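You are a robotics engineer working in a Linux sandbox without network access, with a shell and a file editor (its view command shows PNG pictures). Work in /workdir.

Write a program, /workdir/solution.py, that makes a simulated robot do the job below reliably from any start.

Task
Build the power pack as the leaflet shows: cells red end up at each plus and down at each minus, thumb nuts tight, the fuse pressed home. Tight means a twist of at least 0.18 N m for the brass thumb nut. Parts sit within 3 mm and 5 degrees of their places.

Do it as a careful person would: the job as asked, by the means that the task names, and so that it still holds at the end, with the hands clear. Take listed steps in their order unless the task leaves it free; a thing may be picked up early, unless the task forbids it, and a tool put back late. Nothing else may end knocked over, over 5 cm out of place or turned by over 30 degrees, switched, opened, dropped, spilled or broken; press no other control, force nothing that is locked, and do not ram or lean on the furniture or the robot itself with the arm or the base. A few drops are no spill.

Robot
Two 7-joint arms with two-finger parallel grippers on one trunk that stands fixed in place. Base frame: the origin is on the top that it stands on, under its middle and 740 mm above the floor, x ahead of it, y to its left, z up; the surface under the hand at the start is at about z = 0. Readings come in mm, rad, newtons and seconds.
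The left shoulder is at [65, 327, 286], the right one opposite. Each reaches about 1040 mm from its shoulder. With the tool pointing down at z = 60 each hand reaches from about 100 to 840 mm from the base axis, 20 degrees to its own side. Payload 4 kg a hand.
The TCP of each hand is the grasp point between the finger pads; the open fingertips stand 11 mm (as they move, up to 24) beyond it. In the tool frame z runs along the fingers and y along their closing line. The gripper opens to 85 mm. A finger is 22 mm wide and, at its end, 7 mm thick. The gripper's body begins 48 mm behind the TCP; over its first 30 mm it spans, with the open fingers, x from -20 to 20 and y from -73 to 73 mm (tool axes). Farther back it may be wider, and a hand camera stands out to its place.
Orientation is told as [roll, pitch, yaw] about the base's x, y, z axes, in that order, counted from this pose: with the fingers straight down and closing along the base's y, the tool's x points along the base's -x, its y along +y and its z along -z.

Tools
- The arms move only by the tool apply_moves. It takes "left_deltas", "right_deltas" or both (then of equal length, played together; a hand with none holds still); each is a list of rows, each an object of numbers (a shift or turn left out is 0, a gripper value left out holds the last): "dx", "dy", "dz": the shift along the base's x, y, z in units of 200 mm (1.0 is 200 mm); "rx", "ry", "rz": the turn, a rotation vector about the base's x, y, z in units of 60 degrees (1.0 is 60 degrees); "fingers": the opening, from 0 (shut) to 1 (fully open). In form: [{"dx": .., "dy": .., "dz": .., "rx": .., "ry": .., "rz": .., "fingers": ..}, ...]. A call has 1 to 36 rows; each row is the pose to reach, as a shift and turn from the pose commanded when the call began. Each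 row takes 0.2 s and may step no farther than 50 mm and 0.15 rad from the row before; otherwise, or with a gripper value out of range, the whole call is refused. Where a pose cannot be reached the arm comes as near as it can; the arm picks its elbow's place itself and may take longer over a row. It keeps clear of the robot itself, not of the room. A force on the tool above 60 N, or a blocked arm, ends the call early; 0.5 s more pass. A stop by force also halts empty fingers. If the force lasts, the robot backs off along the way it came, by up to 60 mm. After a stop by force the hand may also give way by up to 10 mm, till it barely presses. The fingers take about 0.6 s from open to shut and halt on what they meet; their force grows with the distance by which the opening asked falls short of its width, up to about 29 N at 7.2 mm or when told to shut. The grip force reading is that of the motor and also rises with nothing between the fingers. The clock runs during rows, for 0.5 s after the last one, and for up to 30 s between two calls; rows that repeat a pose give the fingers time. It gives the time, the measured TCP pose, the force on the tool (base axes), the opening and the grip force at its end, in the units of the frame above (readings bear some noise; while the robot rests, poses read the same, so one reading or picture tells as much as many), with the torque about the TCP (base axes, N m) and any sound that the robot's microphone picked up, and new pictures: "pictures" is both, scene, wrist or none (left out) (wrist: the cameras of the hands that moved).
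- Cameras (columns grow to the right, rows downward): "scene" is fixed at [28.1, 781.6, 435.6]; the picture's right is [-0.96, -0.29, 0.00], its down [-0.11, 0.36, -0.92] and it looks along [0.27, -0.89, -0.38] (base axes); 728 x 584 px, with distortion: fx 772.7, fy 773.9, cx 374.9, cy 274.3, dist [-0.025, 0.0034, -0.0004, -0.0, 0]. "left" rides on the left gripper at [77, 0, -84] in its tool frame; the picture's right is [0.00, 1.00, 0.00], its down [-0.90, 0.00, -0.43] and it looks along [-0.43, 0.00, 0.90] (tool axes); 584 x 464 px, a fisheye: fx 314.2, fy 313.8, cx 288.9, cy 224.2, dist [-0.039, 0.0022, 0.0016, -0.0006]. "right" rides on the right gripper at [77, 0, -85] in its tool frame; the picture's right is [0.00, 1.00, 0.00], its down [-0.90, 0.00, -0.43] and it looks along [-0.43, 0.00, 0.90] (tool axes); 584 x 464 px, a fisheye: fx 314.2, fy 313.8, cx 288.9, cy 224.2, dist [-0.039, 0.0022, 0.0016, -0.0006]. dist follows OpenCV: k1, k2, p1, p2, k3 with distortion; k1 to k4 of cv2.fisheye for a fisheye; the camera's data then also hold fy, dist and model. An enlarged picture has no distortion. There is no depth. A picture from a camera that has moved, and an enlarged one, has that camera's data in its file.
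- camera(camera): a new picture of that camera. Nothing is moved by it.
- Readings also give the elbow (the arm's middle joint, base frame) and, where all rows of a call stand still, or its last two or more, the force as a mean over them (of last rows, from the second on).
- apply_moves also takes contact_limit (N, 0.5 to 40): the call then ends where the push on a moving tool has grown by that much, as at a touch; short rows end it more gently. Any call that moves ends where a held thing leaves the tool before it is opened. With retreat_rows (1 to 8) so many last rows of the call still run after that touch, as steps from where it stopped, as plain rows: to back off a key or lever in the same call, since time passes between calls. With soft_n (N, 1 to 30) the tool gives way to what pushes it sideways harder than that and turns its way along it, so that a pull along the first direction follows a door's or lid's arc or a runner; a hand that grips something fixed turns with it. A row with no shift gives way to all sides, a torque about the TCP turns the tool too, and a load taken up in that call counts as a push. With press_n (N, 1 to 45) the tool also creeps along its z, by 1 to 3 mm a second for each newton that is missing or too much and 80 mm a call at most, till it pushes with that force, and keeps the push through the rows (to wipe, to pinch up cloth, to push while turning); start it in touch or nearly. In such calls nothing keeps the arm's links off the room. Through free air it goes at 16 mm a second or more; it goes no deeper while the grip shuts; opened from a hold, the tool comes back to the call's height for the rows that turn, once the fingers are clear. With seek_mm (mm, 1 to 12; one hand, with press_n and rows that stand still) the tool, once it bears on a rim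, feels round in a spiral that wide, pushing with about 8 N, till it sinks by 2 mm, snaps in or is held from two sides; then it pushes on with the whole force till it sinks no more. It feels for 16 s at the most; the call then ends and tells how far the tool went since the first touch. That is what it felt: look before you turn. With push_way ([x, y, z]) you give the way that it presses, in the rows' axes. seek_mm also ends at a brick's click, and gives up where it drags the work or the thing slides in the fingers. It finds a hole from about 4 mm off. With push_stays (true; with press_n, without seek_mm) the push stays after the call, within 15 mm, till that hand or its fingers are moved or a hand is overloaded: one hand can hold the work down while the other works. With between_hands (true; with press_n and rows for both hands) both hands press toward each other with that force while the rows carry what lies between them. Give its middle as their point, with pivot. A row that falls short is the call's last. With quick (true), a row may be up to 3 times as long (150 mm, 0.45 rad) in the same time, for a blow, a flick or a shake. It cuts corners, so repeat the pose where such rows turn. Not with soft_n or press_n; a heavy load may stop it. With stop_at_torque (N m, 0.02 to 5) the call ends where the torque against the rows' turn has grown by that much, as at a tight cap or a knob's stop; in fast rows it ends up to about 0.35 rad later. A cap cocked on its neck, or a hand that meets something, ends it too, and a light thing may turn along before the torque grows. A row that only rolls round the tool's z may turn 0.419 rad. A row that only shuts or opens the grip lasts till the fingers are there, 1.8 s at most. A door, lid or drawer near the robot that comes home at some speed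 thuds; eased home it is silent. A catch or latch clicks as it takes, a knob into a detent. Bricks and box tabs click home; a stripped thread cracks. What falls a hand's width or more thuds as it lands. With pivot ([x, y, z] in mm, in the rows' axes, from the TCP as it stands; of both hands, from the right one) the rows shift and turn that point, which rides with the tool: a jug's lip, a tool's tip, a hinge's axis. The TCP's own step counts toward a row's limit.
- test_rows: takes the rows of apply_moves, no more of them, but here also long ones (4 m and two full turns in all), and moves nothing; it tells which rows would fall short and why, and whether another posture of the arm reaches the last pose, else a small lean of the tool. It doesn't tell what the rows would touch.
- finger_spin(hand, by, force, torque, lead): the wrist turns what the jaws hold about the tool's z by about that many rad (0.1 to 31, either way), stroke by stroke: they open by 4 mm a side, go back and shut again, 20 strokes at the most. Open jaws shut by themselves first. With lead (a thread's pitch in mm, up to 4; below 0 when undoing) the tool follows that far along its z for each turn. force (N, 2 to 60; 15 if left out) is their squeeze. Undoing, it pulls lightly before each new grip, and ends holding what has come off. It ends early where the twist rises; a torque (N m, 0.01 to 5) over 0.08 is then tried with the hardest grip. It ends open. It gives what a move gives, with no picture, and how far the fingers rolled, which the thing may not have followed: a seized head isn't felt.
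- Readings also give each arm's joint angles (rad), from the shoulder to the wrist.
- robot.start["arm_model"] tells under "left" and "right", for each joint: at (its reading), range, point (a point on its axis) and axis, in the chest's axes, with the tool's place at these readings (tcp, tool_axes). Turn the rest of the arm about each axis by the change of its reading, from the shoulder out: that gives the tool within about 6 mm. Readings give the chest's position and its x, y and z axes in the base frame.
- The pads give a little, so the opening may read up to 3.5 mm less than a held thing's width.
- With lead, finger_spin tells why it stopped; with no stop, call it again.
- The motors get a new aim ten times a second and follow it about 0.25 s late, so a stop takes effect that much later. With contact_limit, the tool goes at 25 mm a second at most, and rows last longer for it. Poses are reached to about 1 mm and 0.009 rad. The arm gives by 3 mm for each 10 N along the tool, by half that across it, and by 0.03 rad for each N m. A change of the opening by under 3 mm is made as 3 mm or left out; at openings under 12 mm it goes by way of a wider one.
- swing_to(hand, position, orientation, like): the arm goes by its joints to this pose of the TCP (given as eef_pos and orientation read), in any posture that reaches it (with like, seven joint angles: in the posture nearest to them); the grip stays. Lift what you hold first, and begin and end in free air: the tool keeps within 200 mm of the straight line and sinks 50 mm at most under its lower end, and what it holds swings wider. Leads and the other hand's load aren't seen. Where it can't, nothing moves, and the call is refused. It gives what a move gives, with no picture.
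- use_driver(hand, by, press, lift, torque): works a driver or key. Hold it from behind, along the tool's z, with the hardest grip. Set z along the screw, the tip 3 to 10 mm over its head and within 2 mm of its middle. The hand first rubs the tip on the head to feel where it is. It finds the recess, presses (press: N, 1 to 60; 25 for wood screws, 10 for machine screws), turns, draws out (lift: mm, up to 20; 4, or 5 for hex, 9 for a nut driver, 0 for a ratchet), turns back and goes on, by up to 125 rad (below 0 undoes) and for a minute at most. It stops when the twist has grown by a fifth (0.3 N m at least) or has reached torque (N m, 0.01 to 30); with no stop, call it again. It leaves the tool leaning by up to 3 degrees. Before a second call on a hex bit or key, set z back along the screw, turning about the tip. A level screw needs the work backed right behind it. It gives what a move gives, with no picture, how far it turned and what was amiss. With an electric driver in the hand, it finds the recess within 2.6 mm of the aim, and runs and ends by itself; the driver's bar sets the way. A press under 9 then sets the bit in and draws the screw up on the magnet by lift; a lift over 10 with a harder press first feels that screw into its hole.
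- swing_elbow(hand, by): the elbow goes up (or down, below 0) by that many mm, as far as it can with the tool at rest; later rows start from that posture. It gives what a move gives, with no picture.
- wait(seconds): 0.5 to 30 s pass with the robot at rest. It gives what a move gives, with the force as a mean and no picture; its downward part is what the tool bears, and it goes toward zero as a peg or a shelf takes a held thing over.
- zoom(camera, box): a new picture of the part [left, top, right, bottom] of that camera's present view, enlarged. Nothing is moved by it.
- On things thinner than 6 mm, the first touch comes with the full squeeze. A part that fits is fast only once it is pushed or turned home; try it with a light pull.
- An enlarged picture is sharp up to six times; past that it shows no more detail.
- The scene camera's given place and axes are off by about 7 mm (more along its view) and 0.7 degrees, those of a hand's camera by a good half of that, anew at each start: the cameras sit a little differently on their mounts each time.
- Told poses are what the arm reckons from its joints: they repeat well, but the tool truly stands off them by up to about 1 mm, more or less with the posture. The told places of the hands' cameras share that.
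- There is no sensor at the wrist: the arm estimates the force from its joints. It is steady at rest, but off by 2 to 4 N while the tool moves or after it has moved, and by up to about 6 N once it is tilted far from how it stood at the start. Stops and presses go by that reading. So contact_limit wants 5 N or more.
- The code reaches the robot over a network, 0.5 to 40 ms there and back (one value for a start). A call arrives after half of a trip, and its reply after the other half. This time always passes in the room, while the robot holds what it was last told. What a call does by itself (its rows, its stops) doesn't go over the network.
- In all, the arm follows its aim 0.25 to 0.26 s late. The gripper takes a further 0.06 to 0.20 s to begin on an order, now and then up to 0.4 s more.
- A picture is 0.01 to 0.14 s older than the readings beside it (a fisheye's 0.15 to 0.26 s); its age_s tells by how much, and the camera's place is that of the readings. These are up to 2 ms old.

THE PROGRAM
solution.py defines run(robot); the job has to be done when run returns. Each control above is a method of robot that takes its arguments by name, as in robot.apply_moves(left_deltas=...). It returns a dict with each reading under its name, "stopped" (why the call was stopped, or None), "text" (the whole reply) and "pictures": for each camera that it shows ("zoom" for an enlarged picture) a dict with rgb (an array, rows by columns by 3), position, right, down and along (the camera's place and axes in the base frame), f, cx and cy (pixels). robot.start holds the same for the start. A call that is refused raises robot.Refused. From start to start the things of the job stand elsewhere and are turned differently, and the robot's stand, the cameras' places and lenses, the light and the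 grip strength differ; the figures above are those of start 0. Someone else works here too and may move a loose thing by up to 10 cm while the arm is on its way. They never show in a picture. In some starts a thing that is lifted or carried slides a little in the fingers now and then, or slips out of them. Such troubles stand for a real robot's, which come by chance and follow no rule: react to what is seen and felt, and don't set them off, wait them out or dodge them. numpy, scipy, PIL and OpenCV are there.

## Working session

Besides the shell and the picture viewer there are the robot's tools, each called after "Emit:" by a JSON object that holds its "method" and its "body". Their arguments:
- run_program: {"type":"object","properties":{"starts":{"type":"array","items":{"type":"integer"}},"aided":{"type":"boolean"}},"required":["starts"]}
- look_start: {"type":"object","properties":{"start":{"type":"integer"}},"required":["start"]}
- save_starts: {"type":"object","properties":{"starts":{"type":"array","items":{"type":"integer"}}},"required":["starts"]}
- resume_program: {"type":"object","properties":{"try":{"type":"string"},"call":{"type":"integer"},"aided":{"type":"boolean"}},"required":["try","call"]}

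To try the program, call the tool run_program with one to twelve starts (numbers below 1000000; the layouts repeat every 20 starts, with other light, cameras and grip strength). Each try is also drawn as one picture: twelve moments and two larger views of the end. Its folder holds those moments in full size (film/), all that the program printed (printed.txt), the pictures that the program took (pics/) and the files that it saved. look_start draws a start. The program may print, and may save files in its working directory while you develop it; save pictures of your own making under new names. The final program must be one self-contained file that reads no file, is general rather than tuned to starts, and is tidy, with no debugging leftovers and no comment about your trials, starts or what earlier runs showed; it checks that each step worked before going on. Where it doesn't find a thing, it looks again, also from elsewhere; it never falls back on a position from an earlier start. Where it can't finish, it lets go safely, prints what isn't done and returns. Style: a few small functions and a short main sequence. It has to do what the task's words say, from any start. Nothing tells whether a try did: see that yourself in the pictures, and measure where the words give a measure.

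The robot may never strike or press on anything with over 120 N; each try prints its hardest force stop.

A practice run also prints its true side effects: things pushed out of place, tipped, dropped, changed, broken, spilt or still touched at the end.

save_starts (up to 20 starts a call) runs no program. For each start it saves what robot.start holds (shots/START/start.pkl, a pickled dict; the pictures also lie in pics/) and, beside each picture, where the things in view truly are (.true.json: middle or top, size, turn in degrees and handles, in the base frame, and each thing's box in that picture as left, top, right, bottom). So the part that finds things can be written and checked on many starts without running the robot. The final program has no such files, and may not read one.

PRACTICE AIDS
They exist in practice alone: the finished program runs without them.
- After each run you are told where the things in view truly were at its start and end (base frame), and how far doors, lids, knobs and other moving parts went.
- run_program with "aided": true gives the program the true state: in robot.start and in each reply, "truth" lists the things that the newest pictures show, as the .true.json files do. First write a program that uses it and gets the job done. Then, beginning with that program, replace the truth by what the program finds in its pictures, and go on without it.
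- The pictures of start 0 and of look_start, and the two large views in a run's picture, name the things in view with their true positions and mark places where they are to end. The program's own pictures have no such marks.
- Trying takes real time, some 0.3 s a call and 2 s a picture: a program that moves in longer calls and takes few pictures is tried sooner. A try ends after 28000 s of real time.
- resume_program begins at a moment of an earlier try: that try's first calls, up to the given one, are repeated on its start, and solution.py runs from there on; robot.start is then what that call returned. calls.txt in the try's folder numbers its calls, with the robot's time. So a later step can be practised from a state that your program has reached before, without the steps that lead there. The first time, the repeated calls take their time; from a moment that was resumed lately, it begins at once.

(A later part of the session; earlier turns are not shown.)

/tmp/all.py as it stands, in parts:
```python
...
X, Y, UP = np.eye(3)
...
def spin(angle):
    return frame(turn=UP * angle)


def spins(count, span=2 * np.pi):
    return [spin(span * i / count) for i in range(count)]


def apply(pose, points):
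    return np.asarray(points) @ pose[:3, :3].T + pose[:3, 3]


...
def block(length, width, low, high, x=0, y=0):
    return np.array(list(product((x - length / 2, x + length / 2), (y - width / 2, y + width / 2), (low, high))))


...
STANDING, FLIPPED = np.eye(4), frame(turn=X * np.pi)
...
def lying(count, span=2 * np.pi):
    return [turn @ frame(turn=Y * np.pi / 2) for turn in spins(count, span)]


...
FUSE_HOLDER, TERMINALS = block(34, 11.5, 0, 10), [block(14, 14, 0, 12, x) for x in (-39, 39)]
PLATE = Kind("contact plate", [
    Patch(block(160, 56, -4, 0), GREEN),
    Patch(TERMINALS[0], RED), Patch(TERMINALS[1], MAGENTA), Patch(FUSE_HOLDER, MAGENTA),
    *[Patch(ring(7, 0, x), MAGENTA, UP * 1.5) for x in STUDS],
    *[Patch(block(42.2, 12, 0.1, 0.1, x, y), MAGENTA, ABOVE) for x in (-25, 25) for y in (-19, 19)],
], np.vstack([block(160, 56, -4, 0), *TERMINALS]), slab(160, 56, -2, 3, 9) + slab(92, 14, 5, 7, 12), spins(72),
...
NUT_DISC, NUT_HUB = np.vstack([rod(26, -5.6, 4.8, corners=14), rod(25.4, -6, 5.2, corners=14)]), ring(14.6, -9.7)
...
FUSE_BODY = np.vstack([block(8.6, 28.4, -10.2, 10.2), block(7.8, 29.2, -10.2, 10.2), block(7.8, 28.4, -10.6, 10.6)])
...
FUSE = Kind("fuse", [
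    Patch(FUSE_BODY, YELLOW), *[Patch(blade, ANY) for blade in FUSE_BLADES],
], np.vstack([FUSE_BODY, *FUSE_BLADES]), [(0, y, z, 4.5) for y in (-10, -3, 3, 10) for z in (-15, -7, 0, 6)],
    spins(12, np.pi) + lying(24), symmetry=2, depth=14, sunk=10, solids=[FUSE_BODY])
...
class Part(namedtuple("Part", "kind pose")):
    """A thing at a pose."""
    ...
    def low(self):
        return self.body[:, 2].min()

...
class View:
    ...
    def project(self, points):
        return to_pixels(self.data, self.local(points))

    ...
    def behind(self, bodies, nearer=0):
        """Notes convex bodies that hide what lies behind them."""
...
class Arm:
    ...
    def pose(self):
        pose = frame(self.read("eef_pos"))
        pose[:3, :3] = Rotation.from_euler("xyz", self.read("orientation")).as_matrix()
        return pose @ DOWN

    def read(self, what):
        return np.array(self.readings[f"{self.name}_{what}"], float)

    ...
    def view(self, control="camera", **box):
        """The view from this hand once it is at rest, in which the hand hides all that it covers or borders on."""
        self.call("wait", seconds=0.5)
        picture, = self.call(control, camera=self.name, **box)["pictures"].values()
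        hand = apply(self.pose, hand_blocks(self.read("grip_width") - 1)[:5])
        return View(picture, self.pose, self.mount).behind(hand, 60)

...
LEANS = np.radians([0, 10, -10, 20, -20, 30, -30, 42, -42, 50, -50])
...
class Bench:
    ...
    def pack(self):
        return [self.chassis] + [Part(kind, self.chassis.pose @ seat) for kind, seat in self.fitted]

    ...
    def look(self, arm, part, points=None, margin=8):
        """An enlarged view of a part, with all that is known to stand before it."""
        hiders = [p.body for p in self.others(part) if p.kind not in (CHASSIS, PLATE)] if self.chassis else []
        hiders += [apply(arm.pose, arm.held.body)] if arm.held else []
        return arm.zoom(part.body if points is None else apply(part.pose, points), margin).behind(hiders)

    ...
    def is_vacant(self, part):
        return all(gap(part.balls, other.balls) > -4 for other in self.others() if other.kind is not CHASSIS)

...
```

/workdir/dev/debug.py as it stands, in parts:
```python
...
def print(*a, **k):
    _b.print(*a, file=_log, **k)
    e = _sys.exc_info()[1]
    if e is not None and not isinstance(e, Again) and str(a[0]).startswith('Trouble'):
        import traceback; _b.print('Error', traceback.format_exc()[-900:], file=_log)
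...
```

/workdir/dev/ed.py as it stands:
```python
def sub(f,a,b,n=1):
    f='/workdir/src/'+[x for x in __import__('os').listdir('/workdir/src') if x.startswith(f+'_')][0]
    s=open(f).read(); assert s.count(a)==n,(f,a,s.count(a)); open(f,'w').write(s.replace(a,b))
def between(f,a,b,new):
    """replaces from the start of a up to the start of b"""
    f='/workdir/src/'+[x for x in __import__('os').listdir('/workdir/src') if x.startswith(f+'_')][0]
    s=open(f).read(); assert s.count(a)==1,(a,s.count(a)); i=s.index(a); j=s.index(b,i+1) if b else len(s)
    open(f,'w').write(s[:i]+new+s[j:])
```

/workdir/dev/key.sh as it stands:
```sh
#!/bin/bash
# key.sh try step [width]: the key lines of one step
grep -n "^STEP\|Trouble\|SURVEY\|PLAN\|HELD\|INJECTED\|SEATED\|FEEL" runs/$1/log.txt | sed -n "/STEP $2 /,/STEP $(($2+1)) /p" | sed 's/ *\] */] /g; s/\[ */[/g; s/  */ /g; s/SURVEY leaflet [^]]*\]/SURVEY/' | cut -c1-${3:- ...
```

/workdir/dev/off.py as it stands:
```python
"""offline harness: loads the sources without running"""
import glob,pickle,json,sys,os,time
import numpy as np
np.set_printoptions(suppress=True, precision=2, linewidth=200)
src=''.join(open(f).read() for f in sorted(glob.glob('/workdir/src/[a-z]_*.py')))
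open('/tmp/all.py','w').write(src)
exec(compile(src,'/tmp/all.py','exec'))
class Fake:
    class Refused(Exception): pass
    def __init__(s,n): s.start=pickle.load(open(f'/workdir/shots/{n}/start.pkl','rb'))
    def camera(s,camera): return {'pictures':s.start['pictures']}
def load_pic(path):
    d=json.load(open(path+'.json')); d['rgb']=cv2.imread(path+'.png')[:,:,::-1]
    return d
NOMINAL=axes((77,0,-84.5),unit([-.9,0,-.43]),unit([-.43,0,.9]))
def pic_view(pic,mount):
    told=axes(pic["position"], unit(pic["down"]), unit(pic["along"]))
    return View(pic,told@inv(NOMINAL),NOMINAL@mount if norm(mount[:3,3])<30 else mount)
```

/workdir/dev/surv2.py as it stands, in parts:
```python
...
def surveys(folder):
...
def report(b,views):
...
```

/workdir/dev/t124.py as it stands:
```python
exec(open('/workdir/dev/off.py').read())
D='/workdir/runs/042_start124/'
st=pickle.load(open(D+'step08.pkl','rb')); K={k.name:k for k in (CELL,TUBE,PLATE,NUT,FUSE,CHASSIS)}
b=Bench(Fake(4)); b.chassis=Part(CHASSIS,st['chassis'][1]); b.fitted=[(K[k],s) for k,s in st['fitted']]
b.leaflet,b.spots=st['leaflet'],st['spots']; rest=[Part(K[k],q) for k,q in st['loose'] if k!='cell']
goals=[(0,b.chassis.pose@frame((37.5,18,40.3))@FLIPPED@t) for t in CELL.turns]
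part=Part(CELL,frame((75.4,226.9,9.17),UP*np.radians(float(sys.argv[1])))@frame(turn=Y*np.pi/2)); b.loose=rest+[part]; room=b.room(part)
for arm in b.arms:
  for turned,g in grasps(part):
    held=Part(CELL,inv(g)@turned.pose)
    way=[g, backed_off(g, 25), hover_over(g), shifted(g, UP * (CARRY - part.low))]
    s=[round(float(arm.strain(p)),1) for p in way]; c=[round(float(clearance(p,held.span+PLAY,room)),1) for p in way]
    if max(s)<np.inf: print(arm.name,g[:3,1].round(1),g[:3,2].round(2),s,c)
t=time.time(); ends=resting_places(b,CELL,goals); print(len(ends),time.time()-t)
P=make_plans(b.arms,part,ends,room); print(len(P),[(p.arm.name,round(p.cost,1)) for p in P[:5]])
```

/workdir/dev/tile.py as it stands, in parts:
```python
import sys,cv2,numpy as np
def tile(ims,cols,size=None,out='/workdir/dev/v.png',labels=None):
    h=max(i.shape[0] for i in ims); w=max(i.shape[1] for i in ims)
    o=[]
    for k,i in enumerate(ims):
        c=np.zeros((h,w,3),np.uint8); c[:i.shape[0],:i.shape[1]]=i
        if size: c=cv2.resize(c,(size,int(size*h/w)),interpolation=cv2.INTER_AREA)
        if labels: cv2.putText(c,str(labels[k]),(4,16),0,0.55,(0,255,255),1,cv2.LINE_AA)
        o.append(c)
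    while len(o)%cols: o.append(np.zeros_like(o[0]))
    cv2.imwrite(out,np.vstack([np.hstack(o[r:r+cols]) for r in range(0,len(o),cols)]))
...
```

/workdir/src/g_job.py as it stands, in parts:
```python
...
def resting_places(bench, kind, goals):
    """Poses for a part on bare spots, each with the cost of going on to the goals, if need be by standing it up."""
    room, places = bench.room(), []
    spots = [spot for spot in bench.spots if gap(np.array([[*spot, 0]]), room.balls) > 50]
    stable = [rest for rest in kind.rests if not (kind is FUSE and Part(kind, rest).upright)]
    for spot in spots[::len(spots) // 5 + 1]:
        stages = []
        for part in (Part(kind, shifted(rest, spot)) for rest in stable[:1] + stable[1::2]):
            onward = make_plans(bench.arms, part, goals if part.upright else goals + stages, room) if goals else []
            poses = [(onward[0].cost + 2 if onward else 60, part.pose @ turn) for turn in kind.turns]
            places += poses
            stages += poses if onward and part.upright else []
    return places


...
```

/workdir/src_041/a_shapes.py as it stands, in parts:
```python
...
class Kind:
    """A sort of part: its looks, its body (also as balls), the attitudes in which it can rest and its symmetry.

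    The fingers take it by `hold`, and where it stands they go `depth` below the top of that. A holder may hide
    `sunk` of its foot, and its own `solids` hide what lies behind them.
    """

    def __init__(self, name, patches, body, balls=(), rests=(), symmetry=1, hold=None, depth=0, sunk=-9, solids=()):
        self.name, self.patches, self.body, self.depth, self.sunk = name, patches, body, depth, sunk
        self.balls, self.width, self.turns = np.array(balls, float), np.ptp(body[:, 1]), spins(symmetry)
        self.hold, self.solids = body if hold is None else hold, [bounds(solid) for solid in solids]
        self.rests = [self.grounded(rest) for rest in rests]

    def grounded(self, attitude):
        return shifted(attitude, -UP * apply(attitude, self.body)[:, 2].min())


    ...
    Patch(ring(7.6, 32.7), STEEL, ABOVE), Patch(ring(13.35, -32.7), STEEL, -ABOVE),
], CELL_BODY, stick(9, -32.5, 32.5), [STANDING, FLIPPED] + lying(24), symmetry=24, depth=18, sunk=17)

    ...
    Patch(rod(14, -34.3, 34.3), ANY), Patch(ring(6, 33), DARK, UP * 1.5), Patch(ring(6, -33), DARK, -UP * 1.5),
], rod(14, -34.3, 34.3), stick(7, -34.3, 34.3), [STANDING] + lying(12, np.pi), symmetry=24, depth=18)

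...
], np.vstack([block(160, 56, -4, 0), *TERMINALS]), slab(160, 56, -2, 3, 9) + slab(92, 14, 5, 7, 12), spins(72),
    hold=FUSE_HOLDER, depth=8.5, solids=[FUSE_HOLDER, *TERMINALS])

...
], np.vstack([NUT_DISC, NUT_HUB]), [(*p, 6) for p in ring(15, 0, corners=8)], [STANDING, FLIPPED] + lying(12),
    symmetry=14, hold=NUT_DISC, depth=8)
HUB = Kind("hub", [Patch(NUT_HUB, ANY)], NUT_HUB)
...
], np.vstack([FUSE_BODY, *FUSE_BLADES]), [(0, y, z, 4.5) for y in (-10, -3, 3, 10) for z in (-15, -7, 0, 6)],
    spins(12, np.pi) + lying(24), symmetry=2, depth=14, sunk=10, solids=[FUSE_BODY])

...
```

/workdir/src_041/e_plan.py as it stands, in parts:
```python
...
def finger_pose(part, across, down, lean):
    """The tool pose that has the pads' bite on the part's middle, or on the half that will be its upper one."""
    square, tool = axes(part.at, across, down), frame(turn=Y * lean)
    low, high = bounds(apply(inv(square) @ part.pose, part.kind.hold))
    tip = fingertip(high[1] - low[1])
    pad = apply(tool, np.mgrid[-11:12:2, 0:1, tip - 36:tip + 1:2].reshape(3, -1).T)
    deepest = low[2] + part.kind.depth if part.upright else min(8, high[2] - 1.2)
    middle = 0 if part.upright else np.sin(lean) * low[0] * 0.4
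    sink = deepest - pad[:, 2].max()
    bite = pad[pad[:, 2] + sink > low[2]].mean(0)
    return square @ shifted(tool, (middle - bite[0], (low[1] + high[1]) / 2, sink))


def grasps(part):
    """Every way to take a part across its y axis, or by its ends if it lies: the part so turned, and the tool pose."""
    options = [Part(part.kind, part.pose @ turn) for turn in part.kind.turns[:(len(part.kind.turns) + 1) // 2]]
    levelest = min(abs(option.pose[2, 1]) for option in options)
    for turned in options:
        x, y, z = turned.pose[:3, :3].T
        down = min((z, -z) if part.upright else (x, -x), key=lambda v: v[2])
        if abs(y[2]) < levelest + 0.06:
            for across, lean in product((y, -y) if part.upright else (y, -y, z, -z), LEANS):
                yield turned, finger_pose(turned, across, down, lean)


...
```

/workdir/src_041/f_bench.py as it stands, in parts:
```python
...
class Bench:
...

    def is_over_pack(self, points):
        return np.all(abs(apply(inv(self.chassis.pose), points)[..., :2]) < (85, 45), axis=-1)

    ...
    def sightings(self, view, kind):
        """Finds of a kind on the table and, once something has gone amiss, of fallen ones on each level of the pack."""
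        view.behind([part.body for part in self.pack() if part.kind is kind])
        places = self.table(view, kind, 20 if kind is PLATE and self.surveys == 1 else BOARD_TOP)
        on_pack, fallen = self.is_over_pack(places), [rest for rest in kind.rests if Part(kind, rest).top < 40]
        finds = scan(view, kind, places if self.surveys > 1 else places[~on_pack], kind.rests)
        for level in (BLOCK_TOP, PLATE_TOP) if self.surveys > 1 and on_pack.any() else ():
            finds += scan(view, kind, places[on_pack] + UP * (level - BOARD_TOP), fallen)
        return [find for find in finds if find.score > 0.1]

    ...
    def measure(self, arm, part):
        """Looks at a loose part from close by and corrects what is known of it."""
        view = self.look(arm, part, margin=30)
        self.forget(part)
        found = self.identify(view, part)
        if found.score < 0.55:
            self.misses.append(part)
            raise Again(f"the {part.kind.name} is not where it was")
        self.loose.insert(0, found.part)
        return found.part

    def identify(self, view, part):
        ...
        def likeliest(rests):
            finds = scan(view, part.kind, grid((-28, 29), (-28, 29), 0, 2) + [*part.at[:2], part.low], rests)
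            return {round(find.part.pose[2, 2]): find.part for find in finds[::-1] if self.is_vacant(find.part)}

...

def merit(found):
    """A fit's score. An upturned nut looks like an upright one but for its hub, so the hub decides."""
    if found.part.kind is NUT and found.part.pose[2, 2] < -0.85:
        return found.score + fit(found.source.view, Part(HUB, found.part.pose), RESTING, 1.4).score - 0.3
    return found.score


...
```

```bash
cd /workdir; python3 dev/t124.py 86
```

```text
left [-1.   0.1  0. ] [ 0.03  0.5  -0.87] [0.7, 0.0, 0.0, 0.0] [-11.5, -11.6, -11.6, -11.4]
left [-1.   0.1  0. ] [ 0.05  0.67 -0.74] [0.0, 0.0, 0.0, 0.0] [-11.6, -11.6, -36.5, -11.6]
left [-1.   0.1  0. ] [ 0.05  0.76 -0.64] [0.0, 0.0, 0.0, 0.0] [-23.0, -13.9, -36.5, -11.6]
left [-0.1 -1.  -0. ] [-0.67  0.05 -0.74] [1.5, 0.6, 0.0, 0.9] [-8.4, 3.8, 36.4, -7.2]
left [-0.1 -1.  -0. ] [-0.76  0.05 -0.64] [0.0, 0.0, 0.0, 0.0] [-27.0, -11.0, 19.7, -5.9]
right [ 1.  -0.1  0. ] [ 0.  0. -1.] [0.0, 0.0, 0.0, 0.0] [-52.0, -52.0, -52.0, -52.0]
right [ 1.  -0.1  0. ] [ 0.01  0.17 -0.98] [0.7, 0.4, 0.0, 0.0] [-41.0, -35.8, -21.1, -39.3]
right [ 1.  -0.1  0. ] [-0.01 -0.17 -0.98] [0.0, 0.0, 0.0, 0.0] [-52.0, -52.0, -52.0, -52.0]
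right [ 1.  -0.1  0. ] [-0.02 -0.34 -0.94] [0.0, 0.0, 1.7, 0.0] [-52.0, -52.0, -52.0, -52.0]
right [0.1 1.  0. ] [ 0.  0. -1.] [0.0, 0.0, 0.0, 0.0] [-21.1, -21.1, -21.1, -21.1]
right [0.1 1.  0. ] [-0.17  0.01 -0.98] [0.0, 0.0, 0.0, 0.0] [-18.5, -17.1, -7.7, -18.7]
right [0.1 1.  0. ] [ 0.17 -0.01 -0.98] [0.0, 0.0, 0.0, 0.0] [-21.2, -21.2, -21.2, -21.2]
right [0.1 1.  0. ] [-0.34  0.02 -0.94] [0.0, 0.0, 0.0, 0.0] [-13.4, -8.6, 13.4, -14.1]
right [0.1 1.  0. ] [ 0.34 -0.02 -0.94] [0.0, 0.0, 0.0, 0.0] [-21.2, -21.2, -17.0, -21.2]
right [0.1 1.  0. ] [-0.5   0.03 -0.87] [0.0, 0.0, 0.0, 0.0] [-9.2, -2.4, 26.1, -9.5]
right [0.1 1.  0. ] [ 0.5  -0.03 -0.87] [0.0, 0.0, 0.0, 0.0] [-21.2, -21.2, -7.9, -21.2]
right [0.1 1.  0. ] [-0.67  0.05 -0.74] [0.0, 0.0, 0.0, 0.0] [-6.8, 3.8, 36.4, -7.2]
right [0.1 1.  0. ] [ 0.67 -0.05 -0.74] [0.0, 0.0, 0.0, 0.0] [-21.1, -17.6, 0.2, -21.2]
right [0.1 1.  0. ] [-0.76  0.05 -0.64] [0.1, 0.0, 0.0, 0.0] [-5.6, 7.6, 35.9, -5.9]
right [0.1 1.  0. ] [ 0.76 -0.05 -0.64] [0.0, 0.0, 0.0, 0.0] [-27.0, -14.2, 1.2, -20.3]
right [-0.1 -1.  -0. ] [ 0.  0. -1.] [0.0, 0.0, 0.0, 0.0] [-21.1, -21.1, -21.1, -21.1]
right [-0.1 -1.  -0. ] [ 0.17 -0.01 -0.98] [0.0, 0.0, 0.0, 0.0] [-21.2, -21.2, -21.2, -21.2]
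right [-0.1 -1.  -0. ] [-0.17  0.01 -0.98] [0.0, 0.0, 0.0, 0.0] [-18.5, -17.1, -7.7, -18.7]
right [-0.1 -1.  -0. ] [ 0.34 -0.02 -0.94] [0.0, 0.0, 0.0, 0.0] [-21.2, -21.2, -17.0, -21.2]
right [-0.1 -1.  -0. ] [-0.34  0.02 -0.94] [0.0, 0.0, 0.0, 0.0] [-13.4, -8.6, 13.4, -14.1]
right [-0.1 -1.  -0. ] [ 0.5  -0.03 -0.87] [0.0, 0.0, 0.0, 0.0] [-21.2, -21.2, -7.9, -21.2]
right [-0.1 -1.  -0. ] [-0.5   0.03 -0.87] [0.0, 0.0, 0.0, 0.0] [-9.2, -2.4, 26.1, -9.5]
right [-0.1 -1.  -0. ] [ 0.67 -0.05 -0.74] [0.0, 0.0, 0.0, 0.0] [-21.1, -17.6, 0.2, -21.2]
right [-0.1 -1.  -0. ] [-0.67  0.05 -0.74] [0.0, 0.0, 0.0, 0.0] [-8.4, 3.8, 36.4, -7.2]
right [-0.1 -1.  -0. ] [ 0.76 -0.05 -0.64] [0.1, 0.0, 0.0, 0.0] [-20.8, -14.2, 1.2, -20.3]
right [-0.1 -1.  -0. ] [-0.76  0.05 -0.64] [0.0, 0.0, 0.0, 0.0] [-27.0, -11.0, 19.7, -5.9]
1680 19.608115434646606
0 []
```

```bash
cd /workdir; dev/key.sh 042_start121 14 120 | head -32; dev/key.sh 042_start125 14 120 | head -16;  dev/key.sh 042_start129 14 120 | head -24
```

```text
1435:STEP 14 fit_fuse real 1708
1437: PLAN fuse [202.5 -315. 12.3] [273.03 -63.63 98.22] None 0.4s
1438: PLAN fuse [202.5 -315. 12.3] [340. 20. 8.3] ('left', 14.73, 'lean', 0, 0) 6.8s
1458: PLAN fuse [203.78 -315.92 12.3] [273.03 -63.63 98.22] None 0.3s
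1459: PLAN fuse [203.78 -315.92 12.3] [340. 20. 8.3] ('left', 14.25, 'lean', 0, 0) 5.8s
1465: FEEL left -1.2
1482: HELD fuse s=0.74 d [-0.04 0.27 0.04] turn [-0. -0.2 -0.1] 
1486: FEEL left 4.0
1489: PLAN fuse [420.34 -139.3 4.26] [273.03 -63.63 98.22] ('left', 12.84, 'lean', 42, 48) 0.8s
1515: PLAN fuse [420.8 -138.87 4.3] [273.03 -63.63 98.22] ('left', 12.47, 'lean', 42, 48) 0.8s
1520: FEEL left 0.0
1537: HELD fuse s=0.68 d [-0.1 0.16 0.09] turn [0.1 -0. -0.1] 
1540: INJECTED: the held thing left the tool fuse [289.75 -49.41 151.9] 
1541:Trouble: the left hand did not get there: injected drop.
1555:SURVEY spots 26 [('fuse', 235, -90, 1)] 
1557: PLAN fuse [235. -90. 27.7] [272.97 -64.02 98.33] ('left', 3.11, 'lean', 10, 10) 4.7s
1643: PLAN fuse [232.98 -87.89 27.7] [272.97 -64.02 98.33] ('left', 1.38, 'lean', 10, 10) 0.8s
1649: FEEL left 0.1
1652:Trouble: the fingers did not close on the fuse.
1667:SURVEY spots 26 [('fuse', 217, -95, 1)] 
1668: PLAN fuse [217.5 -95. 27.7] [273.13 -63.84 98.24] ('right', 1.12, 'lean', 10, 10) 2.5s
1706: PLAN fuse [220.33 -103.22 27.7] [273.13 -63.84 98.24] ('right', 0.7, 'lean', 10, 10) 0.6s
1711: FEEL left 0.1
1714:Trouble: the fingers did not close on the fuse.
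1729:SURVEY spots 26 [('fuse', 215, -100, 1)] 
1730: PLAN fuse [215. -100. 27.7] [272.85 -63.79 97.59] ('left', 0.66, 'lean', 0, 0) 2.5s
1768: PLAN fuse [244.31 -116.15 27.7] [272.85 -63.79 97.59] ('left', 0.26, 'lean', 0, 0) 0.7s
1773: FEEL left 0.4
1776:Trouble: the fingers did not close on the fuse.
1791:SURVEY spots 25 [('fuse', 235, -100, 1)] 
1793: PLAN fuse [235. -100. 27.7] [272.95 -63.82 98.14] ('left', 1.47, 'lean', 10, 10) 4.2s
1879: PLAN fuse [230.83 -85.18 28.35] [272.95 -63.82 98.14] ('left', 3.5, 'lean', 9, 20) 0.9s
1685:STEP 14 fit_fuse real 2703
1689: PLAN fuse [230. -265. 12.3] [329.8 -44.74 98.07] None 2.3s
1691: PLAN fuse [230. -265. 12.3] [200. -120. 8.3] ('left', 16.39, 'lean', 0, 0) 3.0s
1729: PLAN fuse [229.78 -265.94 10.01] [329.8 -44.74 98.07] None 3.2s
1731: PLAN fuse [229.78 -265.94 10.01] [200. -120. 8.3] ('left', 16.39, 'lean', 0, 0) 2.6s
1736: FEEL left 0.5
1740: HELD fuse s=0.77 d [-0.95 0.11 -0.75] turn [-0. -0.2 0.2] 
1743: FEEL left 2.7
1746: PLAN fuse [440.27 -99.66 2.95] [329.8 -44.74 98.07] ('left', 15.12, 'lean', 50, 40) 0.3s
1766: PLAN fuse [440.37 -101.6 4.37] [329.8 -44.74 98.07] ('left', 13.47, 'lean', 50, 40) 0.5s
1771: FEEL left -0.7
1775: HELD fuse s=0.77 d [-0.36 0. -0.1] turn [-0.1 0.1 0.1] 
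1779: INJECTED: the held thing left the tool fuse [309.7 -39.44 150.5] 
1780:Trouble: the left hand did not get there: injected drop.
1795:SURVEY spots 15 [('fuse', 287, -137, 1)] 
1797: PLAN fuse [287.5 -137.5 27.7] [328.86 -43.22 97.59] ('left', 1.88, 'lean', 10, 10) 3.9s
1629:STEP 14 fit_fuse real 2891
1633: PLAN fuse [192.5 -265. 12.3] [303.17 20.16 97.74] None 2.1s
1635: PLAN fuse [192.5 -265. 12.3] [200. -100. 8.3] ('left', 15.78, 'lean', 0, 0) 3.6s
1657: PLAN fuse [192.28 -267.47 12.3] [303.17 20.16 97.74] None 3.2s
1659: PLAN fuse [192.28 -267.47 12.3] [200. -100. 8.3] ('left', 15.78, 'lean', 0, 0) 2.5s
1666: FEEL left 7.4
1668:Trouble: the fingers did not close on the fuse.
1683:SURVEY spots 13 [('fuse', 190, -267, 0)] 
1684: PLAN fuse [190. -267.5 12.3] [304.12 20.11 97.77] None 0.2s
1686: PLAN fuse [190. -267.5 12.3] [200. 80. 8.3] ('left', 17.62, 'lean', 0, 0) 7.1s
1706: PLAN fuse [192.3 -267.95 12.3] [304.12 20.11 97.77] None 0.1s
1707: PLAN fuse [192.3 -267.95 12.3] [200. 80. 8.3] ('left', 15.83, 'lean', 0, 0) 2.9s
1712: FEEL left 0.2
1716: INJECTED: the held thing left the tool fuse [190.09 -263.97 77.49] 
1743: HELD fuse s=0.10 d [0.85 0.03 0.62] turn [-0. -0. 0.] 
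1744:Trouble: the fuse is not in the fingers as it was.
1758:SURVEY spots 11 [('fuse', 185, -255, 1)] 
1760: PLAN fuse [185. -255. 27.7] [303.59 20.14 97.93] ('left', 1.53, 'lean', 0, 0) 3.8s
1796: PLAN fuse [183.67 -256.65 19.7] [303.59 20.14 97.93] ('left', 1.31, 'lean', 10, 10) 0.4s
1802: FEEL left -0.7
1831: HELD fuse s=0.45 d [0.21 0.49 0.21] turn [0. -0.1 0.1] 
1860: HELD fuse s=0.22 d [-0.75 -0.1 -0.49] turn [0. 0. 0.1] 
1861:Trouble: the fuse is not in the fingers as it was.
1883: HELD fuse s=0.58 d [-0.83 -0.24 5.71] turn [-0. 0.1 0.1] 
```

```bash
cd /workdir; for s in 121 125 129; do ls runs/042_start$s | grep -v "^fit\|^step" | tr '\n' ' '; echo; done; cat dev/best.py dev/zooms.py
```

```text
calls.txt film film.png held.pkl log.txt pics printed.txt solution.py 
calls.txt film film.png held.pkl log.txt pics printed.txt solution.py 
calls.txt film film.png held.pkl log.txt pics printed.txt solution.py 
"""best.py try line...: the overlay of the best fit in the block of fits that ends before each log line"""
import sys,re
L=open(f'/workdir/runs/{sys.argv[1]}/log.txt').read().split('\n')
for n in sys.argv[2:]:
    i=int(n)-1; fs=[]
    while not re.match(r'  fit\d',L[i]): i-=1
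    while not L[i].startswith('  #'):
        m=re.match(r'  fit(\d+) (.*?) s=([\d.]+)',L[i]); i-=1
        if m and m[2]!='hub': fs.append((float(m[3]),int(m[1]),m[2]))
    fs=[f for f in fs if f[2]==fs[0][2]]
    print(f'/workdir/runs/{sys.argv[1]}/fit{max(fs)[1]:03d}.jpg')
"""zooms.py folder: lists the enlarged pictures with the camera's place"""
import glob,json,os,sys
for j in sorted(glob.glob(f'/workdir/runs/{sys.argv[1]}/pics/*.json'),key=lambda p:int(os.path.basename(p).split('_')[0])):
    d=json.load(open(j)); print(os.path.basename(j)[:-5],[round(x) for x in d['position']],round(d['f']))
```

```bash
cd /workdir; sed -n 1555,1562p runs/042_start121/log.txt | cut -c1-200; sed -n 1643,1648p runs/042_start121/log.txt | cut -c1-200; python3 dev/zooms.py 042_start121 | tail -150 | head -40; sed -n 1,5p runs/042_start121/calls.txt | cut -c1-150
```

```text
SURVEY leaflet [512. -64.   0.] spots 26 [('fuse', 235, -90, 1)]
  #717 1558.5 r apply n30  p[ 165.1 -600.4  329.6] o[  0.2   0.2 109.3] F[ 0.2 -0.8 -1. ] M[ 0.21 -0.02  0.02] w20.4/0.0 q[-0.4 -0.1  0.7  1.8  0.1  1.4 -0.1]
  PLAN fuse [235.  -90.   27.7] [272.97 -64.02  98.33] ('left', 3.11, 'lean', 10, 10) 4.7s
  #719 1563.8 l apply n23  p[ 222.7 -101.7  131.3] o[   0.3   10.  -135.2] F[ 0.4 -1.1 -0.5] M[0.14 0.07 0.02] w85.2/0.1 q[ 1.2  0.6 -0.2  1.6  0.3  1.  -2.3]
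  fit956 fuse s=0.41 at[233.19 -87.79  28.58] d[-1.81  2.21  0.88] turn[ 0.  0. -2.] z[ 0. -0.  1.]
  fit957 fuse s=0.41 at[233.17 -87.8   28.49] d[-1.83  2.2   0.79] turn[  0.   -0.  -10.6] z[-0. -0.  1.]
  fit958 fuse s=0.41 at[233.2  -87.78  28.62] d[-1.8   2.22  0.92] turn[0.  0.  6.6] z[ 0. -0.  1.]
  fit959 fuse s=0.41 at[233.31 -87.73  29.04] d[-4.69  2.27  1.34] turn[ 0. -0. -2.] z[-0. -0.  1.]
  PLAN fuse [232.98 -87.89  27.7 ] [272.97 -64.02  98.33] ('left', 1.38, 'lean', 10, 10) 0.8s
  #723 1568.3 l apply n1  p[ 222.7 -101.5  131.5] o[   0.3   10.  -135.2] F[ 0.4 -1.1 -0.4] M[0.13 0.06 0.03] w41.6/0.0 q[ 1.2  0.6 -0.2  1.6  0.3  1.  -2.3]
  #724 1569.3 l apply n2  p[220.3 -98.6 131.1] o[   0.3   10.  -137.1] F[-0.3 -0.7 -0.4] M[ 0.15 -0.13 -0.03] w41.6/0.0 q[ 1.2  0.6 -0.2  1.7  0.3  1.  -2.3]
  #725 1570.2 l apply n2  p[228.4 -90.9  65.5] o[   0.2   10.  -137.1] F[ 0.8 -0.8 -0.3] M[ 0.12 -0.01  0.04] w41.6/0.0 q[ 1.2  0.7 -0.2  1.7  0.4  0.8 -2.3]
  #726 1570.9 l apply n1  p[229.1 -91.8  66.7] o[  -0.3   10.  -137.2] F[-1.  0.  0.] M[ 0.03 -0.23 -0.11] w41.6/0.1 q[ 1.2  0.7 -0.2  1.7  0.4  0.8 -2.3]
  #727 1572.2 l apply n3 {'contact_limit': 7} p[232.1 -89.5  49.5] o[  -0.3   10.  -137.2] F[ 0.8 -0.2 -0.3] M[0.   0.06 0.07] w41.6/0.0 q[ 1.2  0.7 -0.2  1.7  0.4  0.8 -2.3]
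324_left [312, 184, 356] 314
329_zoom [406, 244, 204] 955
338_zoom [396, 248, 256] 1043
341_zoom [376, -148, 262] 899
343_zoom [376, -148, 262] 1040
350_zoom [376, -149, 211] 764
352_zoom [376, -149, 211] 1741
356_zoom [391, -323, 219] 1051
365_zoom [391, -323, 275] 1151
368_zoom [284, -70, 278] 668
371_zoom [284, -70, 278] 1156
377_zoom [285, -70, 223] 519
379_zoom [285, -70, 223] 2023
384_zoom [383, -456, 202] 921
394_zoom [378, -448, 259] 1019
397_zoom [380, -185, 262] 984
399_zoom [380, -185, 262] 1012
406_zoom [379, -184, 209] 850
408_zoom [379, -184, 209] 1759
412_zoom [433, -398, 218] 472
422_zoom [429, -394, 238] 373
426_zoom [268, -171, 231] 577
429_zoom [324, -121, 231] 370
435_zoom [325, -121, 232] 516
437_zoom [325, -121, 232] 514
443_zoom [294, -154, 220] 1379
453_zoom [301, -157, 228] 1531
456_zoom [253, -87, 231] 351
458_zoom [253, -87, 231] 2046
460_zoom [253, -87, 231] 1529
466_zoom [253, -88, 225] 332
468_zoom [253, -88, 225] 2030
471_zoom [283, -71, 229] 385
552_zoom [280, -72, 222] 362
554_zoom [281, -72, 222] 2027
558_zoom [211, -436, 228] 1386
568_zoom [207, -452, 227] 1542
573_left [292, -78, 355] 314
575_zoom [292, -78, 355] 719
578_left [364, 31, 356] 314
1 0.1 s camera
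2 0.1 s camera
3 7.9 s apply_moves
4 9.0 s apply_moves
5 12.3 s apply_moves
```

```bash
cd /workdir; cat dev/t105.py | head -40; cat dev/ed.py; grep -n "zoom" runs/042_start121/calls.txt | sed -n 60,63p; python3 dev/zooms.py 042_start121 | grep zoom | sed -n 60,63p; nproc
```

```text
exec(open('/workdir/dev/off.py').read())
P='/workdir/runs/039_start105/pics/'
def yaw(p): return round(np.degrees(np.arctan2(p.pose[1,0],p.pose[0,0])))
b=Bench.__new__(Bench); b.fitted=[]
c=frame((329,-46,0),UP*np.radians(77))
for z in (12,19,45,95):
    vz=pic_view(load_pic(P+f'{z:03d}_zoom'),np.eye(4)); b.look=lambda *a: vz
    for x in (-25,0,25):
      for t in (0,np.pi):
        try: g=b.measure_pack(None,Part(CHASSIS,c@frame(X*x,UP*t))); print(z,x,round(t),g.part.at.round(),yaw(g.part),round(g.score,2),end=' | ')
        except Again: print("rejected",end=" | ")
    print()
def sub(f,a,b,n=1):
    f='/workdir/src/'+[x for x in __import__('os').listdir('/workdir/src') if x.startswith(f+'_')][0]
    s=open(f).read(); assert s.count(a)==n,(f,a,s.count(a)); open(f,'w').write(s.replace(a,b))
def between(f,a,b,new):
    """replaces from the start of a up to the start of b"""
    f='/workdir/src/'+[x for x in __import__('os').listdir('/workdir/src') if x.startswith(f+'_')][0]
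    s=open(f).read(); assert s.count(a)==1,(a,s.count(a)); i=s.index(a); j=s.index(b,i+1) if b else len(s)
    open(f,'w').write(s[:i]+new+s[j:])
312:312 505.9 s zoom
314:314 507.1 s zoom
318:318 511.8 s zoom
327:327 522.5 s zoom
350_zoom [376, -149, 211] 764
352_zoom [376, -149, 211] 1741
356_zoom [391, -323, 219] 1051
365_zoom [391, -323, 275] 1151
2
```

```bash
cd /workdir; cat > /tmp/e1.py <<'E'
import sys; sys.path.insert(0,'/workdir/dev')
from ed import *
# fingertip level
sub('a','''    The fingers take it by `hold`, and where it stands they go `depth` below the top of that. A holder may hide
    `sunk` of its foot, and its own `solids` hide what lies behind them.''','''    The fingers take it by `hold`, and where it stands their tips go down to `tips` above its origin. A holder may
    hide `sunk` of its foot, and its own `solids` hide what lies behind them.''')
sub('a','hold=None, depth=0, sunk=-9','hold=None, tips=0, sunk=-9')
sub('a','self.body, self.depth, self.sunk = name, patches, body, depth, sunk','self.body, self.tips, self.sunk = name, patches, body, tips, sunk')
sub('a','symmetry=24, depth=18, sunk=17','symmetry=24, tips=14.5, sunk=17')
sub('a','symmetry=24, depth=18)','symmetry=24, tips=16.3)')
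sub('a','depth=8.5','tips=1.5')
sub('a','hold=NUT_DISC, depth=8','hold=NUT_DISC, tips=-2.4')
sub('a','''    spins(12, np.pi) + lying(24), symmetry=2, depth=14, sunk=10, solids=[FUSE_BODY])''',
'''    lying(24) + [turn @ end for end in (STANDING, FLIPPED) for turn in spins(12, np.pi)]
    + [rest @ spin(np.pi / 2) for rest in lying(24)], symmetry=2, tips=-3.4, sunk=10, solids=[FUSE_BODY])''')
sub('a','''    hold=FUSE_HOLDER, tips=1.5, solids=[FUSE_HOLDER, *TERMINALS])
''','''    hold=FUSE_HOLDER, tips=1.5, solids=[FUSE_HOLDER, *TERMINALS])
PLATE_TILES = [block(20, 28, -4, 0, x, y) for x in range(-70, 71, 20) for y in (-14, 14)]
''')
sub('e','deepest = low[2] + part.kind.depth if','deepest = -part.kind.tips if')
sub('e','''        down = min((z, -z) if part.upright else (x, -x), key=lambda v: v[2])
        if abs(y[2]) < levelest + 0.06:
            for across, lean in product((y, -y) if part.upright else (y, -y, z, -z), LEANS):
''','''        down = min((z, -z) if part.upright else (x, -x, y, -y), key=lambda v: v[2])
        side = np.cross(down, z)
        if abs(y[2]) < levelest + 0.06:
            for across, lean in product((y, -y) if part.upright else (side, -side, z, -z), LEANS):
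''')
sub('g','''    stable = [rest for rest in kind.rests if not (kind is FUSE and Part(kind, rest).upright)]
''','''    stable = [rest for rest in kind.rests if kind is not FUSE or Part(kind, rest).top < 10]
''')
sub('f','''        view.behind([part.body for part in self.pack() if part.kind is kind])
''','''        self.shade(view).behind([part.body for part in self.pack() if part.kind is kind])
''')
sub('f','''    def is_over_pack(self, points):''','''    def shade(self, view):
        """Notes that the fitted plate hides what lies below it, though not what lies on it."""
        return view.behind([apply(p.pose, tile) for p in self.pack() if p.kind is PLATE for tile in PLATE_TILES], -30)

    def is_over_pack(self, points):''')
sub('f','view = self.look(arm, part, margin=30)','view = self.shade(self.look(arm, part, margin=30))')
sub('f','return {round(find.part.pose[2, 2]): find.part for find in finds[::-1] if self.is_vacant(find.part)}',
 'return {attitude_of(find.part): find.part for find in finds[::-1] if self.is_vacant(find.part)}')
sub('f','''def merit(found):''','''def attitude_of(part):
    return round(part.pose[2, 2]), abs(part.pose[2, 1]) > 0.9


def merit(found):''')
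E
python3 /tmp/e1.py; timeout 550 python3 dev/surv2.py runs/042_start121 2>&1 | cut -c1-220 | sed -n '1p;/ 14 /p' | head -8
```

```text
art121 1 cont: 430,-316,24u 0.52; || 414,-320,24u 0.29  cell: 302,247,40d 0.64; || 442,162,40u 0.45  fuse: 202,-315,12- 0.77; || 200,-392,22- 0.53  thum: 197,-395,17u 0.86; || 435,-282,13d 0.47  spac: 332,-365,42u 0.85; 
art121 14 fuse: 232,-100,27u 0.70; || 247,-77,81- 0.69 13s
art121 14 fuse: 260,-75,96u 0.58; || 217,-100,27u 0.53 14s
art121 14 fuse: 250,-77,81- 0.64; || 212,-92,27u 0.59 13s
art121 14 fuse: 247,-77,81- 0.70; || 232,-102,27u 0.68 14s
```

```bash
cd /workdir; timeout 550 python3 dev/surv2.py runs/042_start125 2>&1 | cut -c1-220 | sed -n '1p;/ 14 /p' | head -8; tail -12 runs/042_start121/printed.txt | cut -c1-200
```

```text
art125 1 cont: 430,-296,24u 0.47; || 550,-208,24u 0.12  cell: 302,167,40d 0.66; || 475,155,40d 0.55  fuse: 230,-265,12- 0.76; || 202,-360,22- 0.53  thum: 242,-230,17u 0.83; || 560,-232,17u 0.57  spac: 332,-247,42u 0.86; 
art125 14 fuse: 375,-57,27u 0.51; || 360,-82,22- 0.42 16s
art125 14 fuse: 367,-62,46u 0.53; || 375,-55,27u 0.53 17s
art125 14 fuse: 315,-105,81- 0.40; || 345,20,81- 0.24 14s
art125 14 fuse: 345,15,81- 0.40; || 342,-35,87d 0.40 18s
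art125 14 fuse: 375,-57,27u 0.58; || 310,-115,81- 0.37 17s
art125 14 fuse: 370,-57,27u 0.52; || 362,-62,46u 0.49 18s
art125 14 fuse: 347,15,81- 0.40; || 345,-35,87d 0.40 18s
```

```bash
cd /workdir; cat > /tmp/e2.py <<'E'
import sys; sys.path.insert(0,'/workdir/dev')
from ed import *
between('f','    def shade(self, view):','    def is_over_pack','''    def shade(self, view):
        """Notes that the fitted parts hide what lies well behind them, though not what lies on them."""
        return view.behind([apply(part.pose, piece) for part in self.pack()[1:]
                            for piece in (PLATE_TILES if part.kind is PLATE else [part.kind.body])], -30)

''')
E
python3 /tmp/e2.py; cat > dev/t125.py <<'E'
import sys; A=sys.argv[1:]; sys.argv=sys.argv[:1]
exec(open('/workdir/dev/surv2.py').read())
ims=[]
for b,views,s,l in surveys('runs/'+A[0]):
    if s!=int(A[1]): continue
    print(report(b,views)); 
    for v in views:
        c=v.project(b.chassis.at+UP*60); im=v.data['rgb'][:,:,::-1].copy()
        for p in b.loose: cv2.circle(im,tuple(int(x) for x in v.project(p.at)),2,(0,0,255),-1)
        im=cv2.getRectSubPix(im,(220,220),tuple(map(float,c))); ims.append(cv2.resize(im,(330,330)))
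    if len(ims)>=12: break
cv2.imwrite('dev/v.png',np.vstack([np.hstack(ims[i:i+6]) for i in range(0,len(ims),6)]))
E
python3 dev/t125.py 042_start121 14; cp dev/v.png /tmp/a.png; python3 dev/t125.py 042_start125 14; python3 -c "
import cv2,numpy as np
cv2.imwrite('/workdir/dev/v.png',np.vstack([cv2.imread('/tmp/a.png'),cv2.imread('/workdir/dev/v.png')]))"
```

```text
fuse: 232,-100,27u 0.70; || 247,-77,81- 0.69 20s
fuse: 260,-75,96u 0.58; || 217,-100,27u 0.53 20s
fuse: 375,-57,27u 0.51; || 360,-82,22- 0.43 23s
fuse: 367,-62,46u 0.53; || 375,-55,27u 0.53 24s
```

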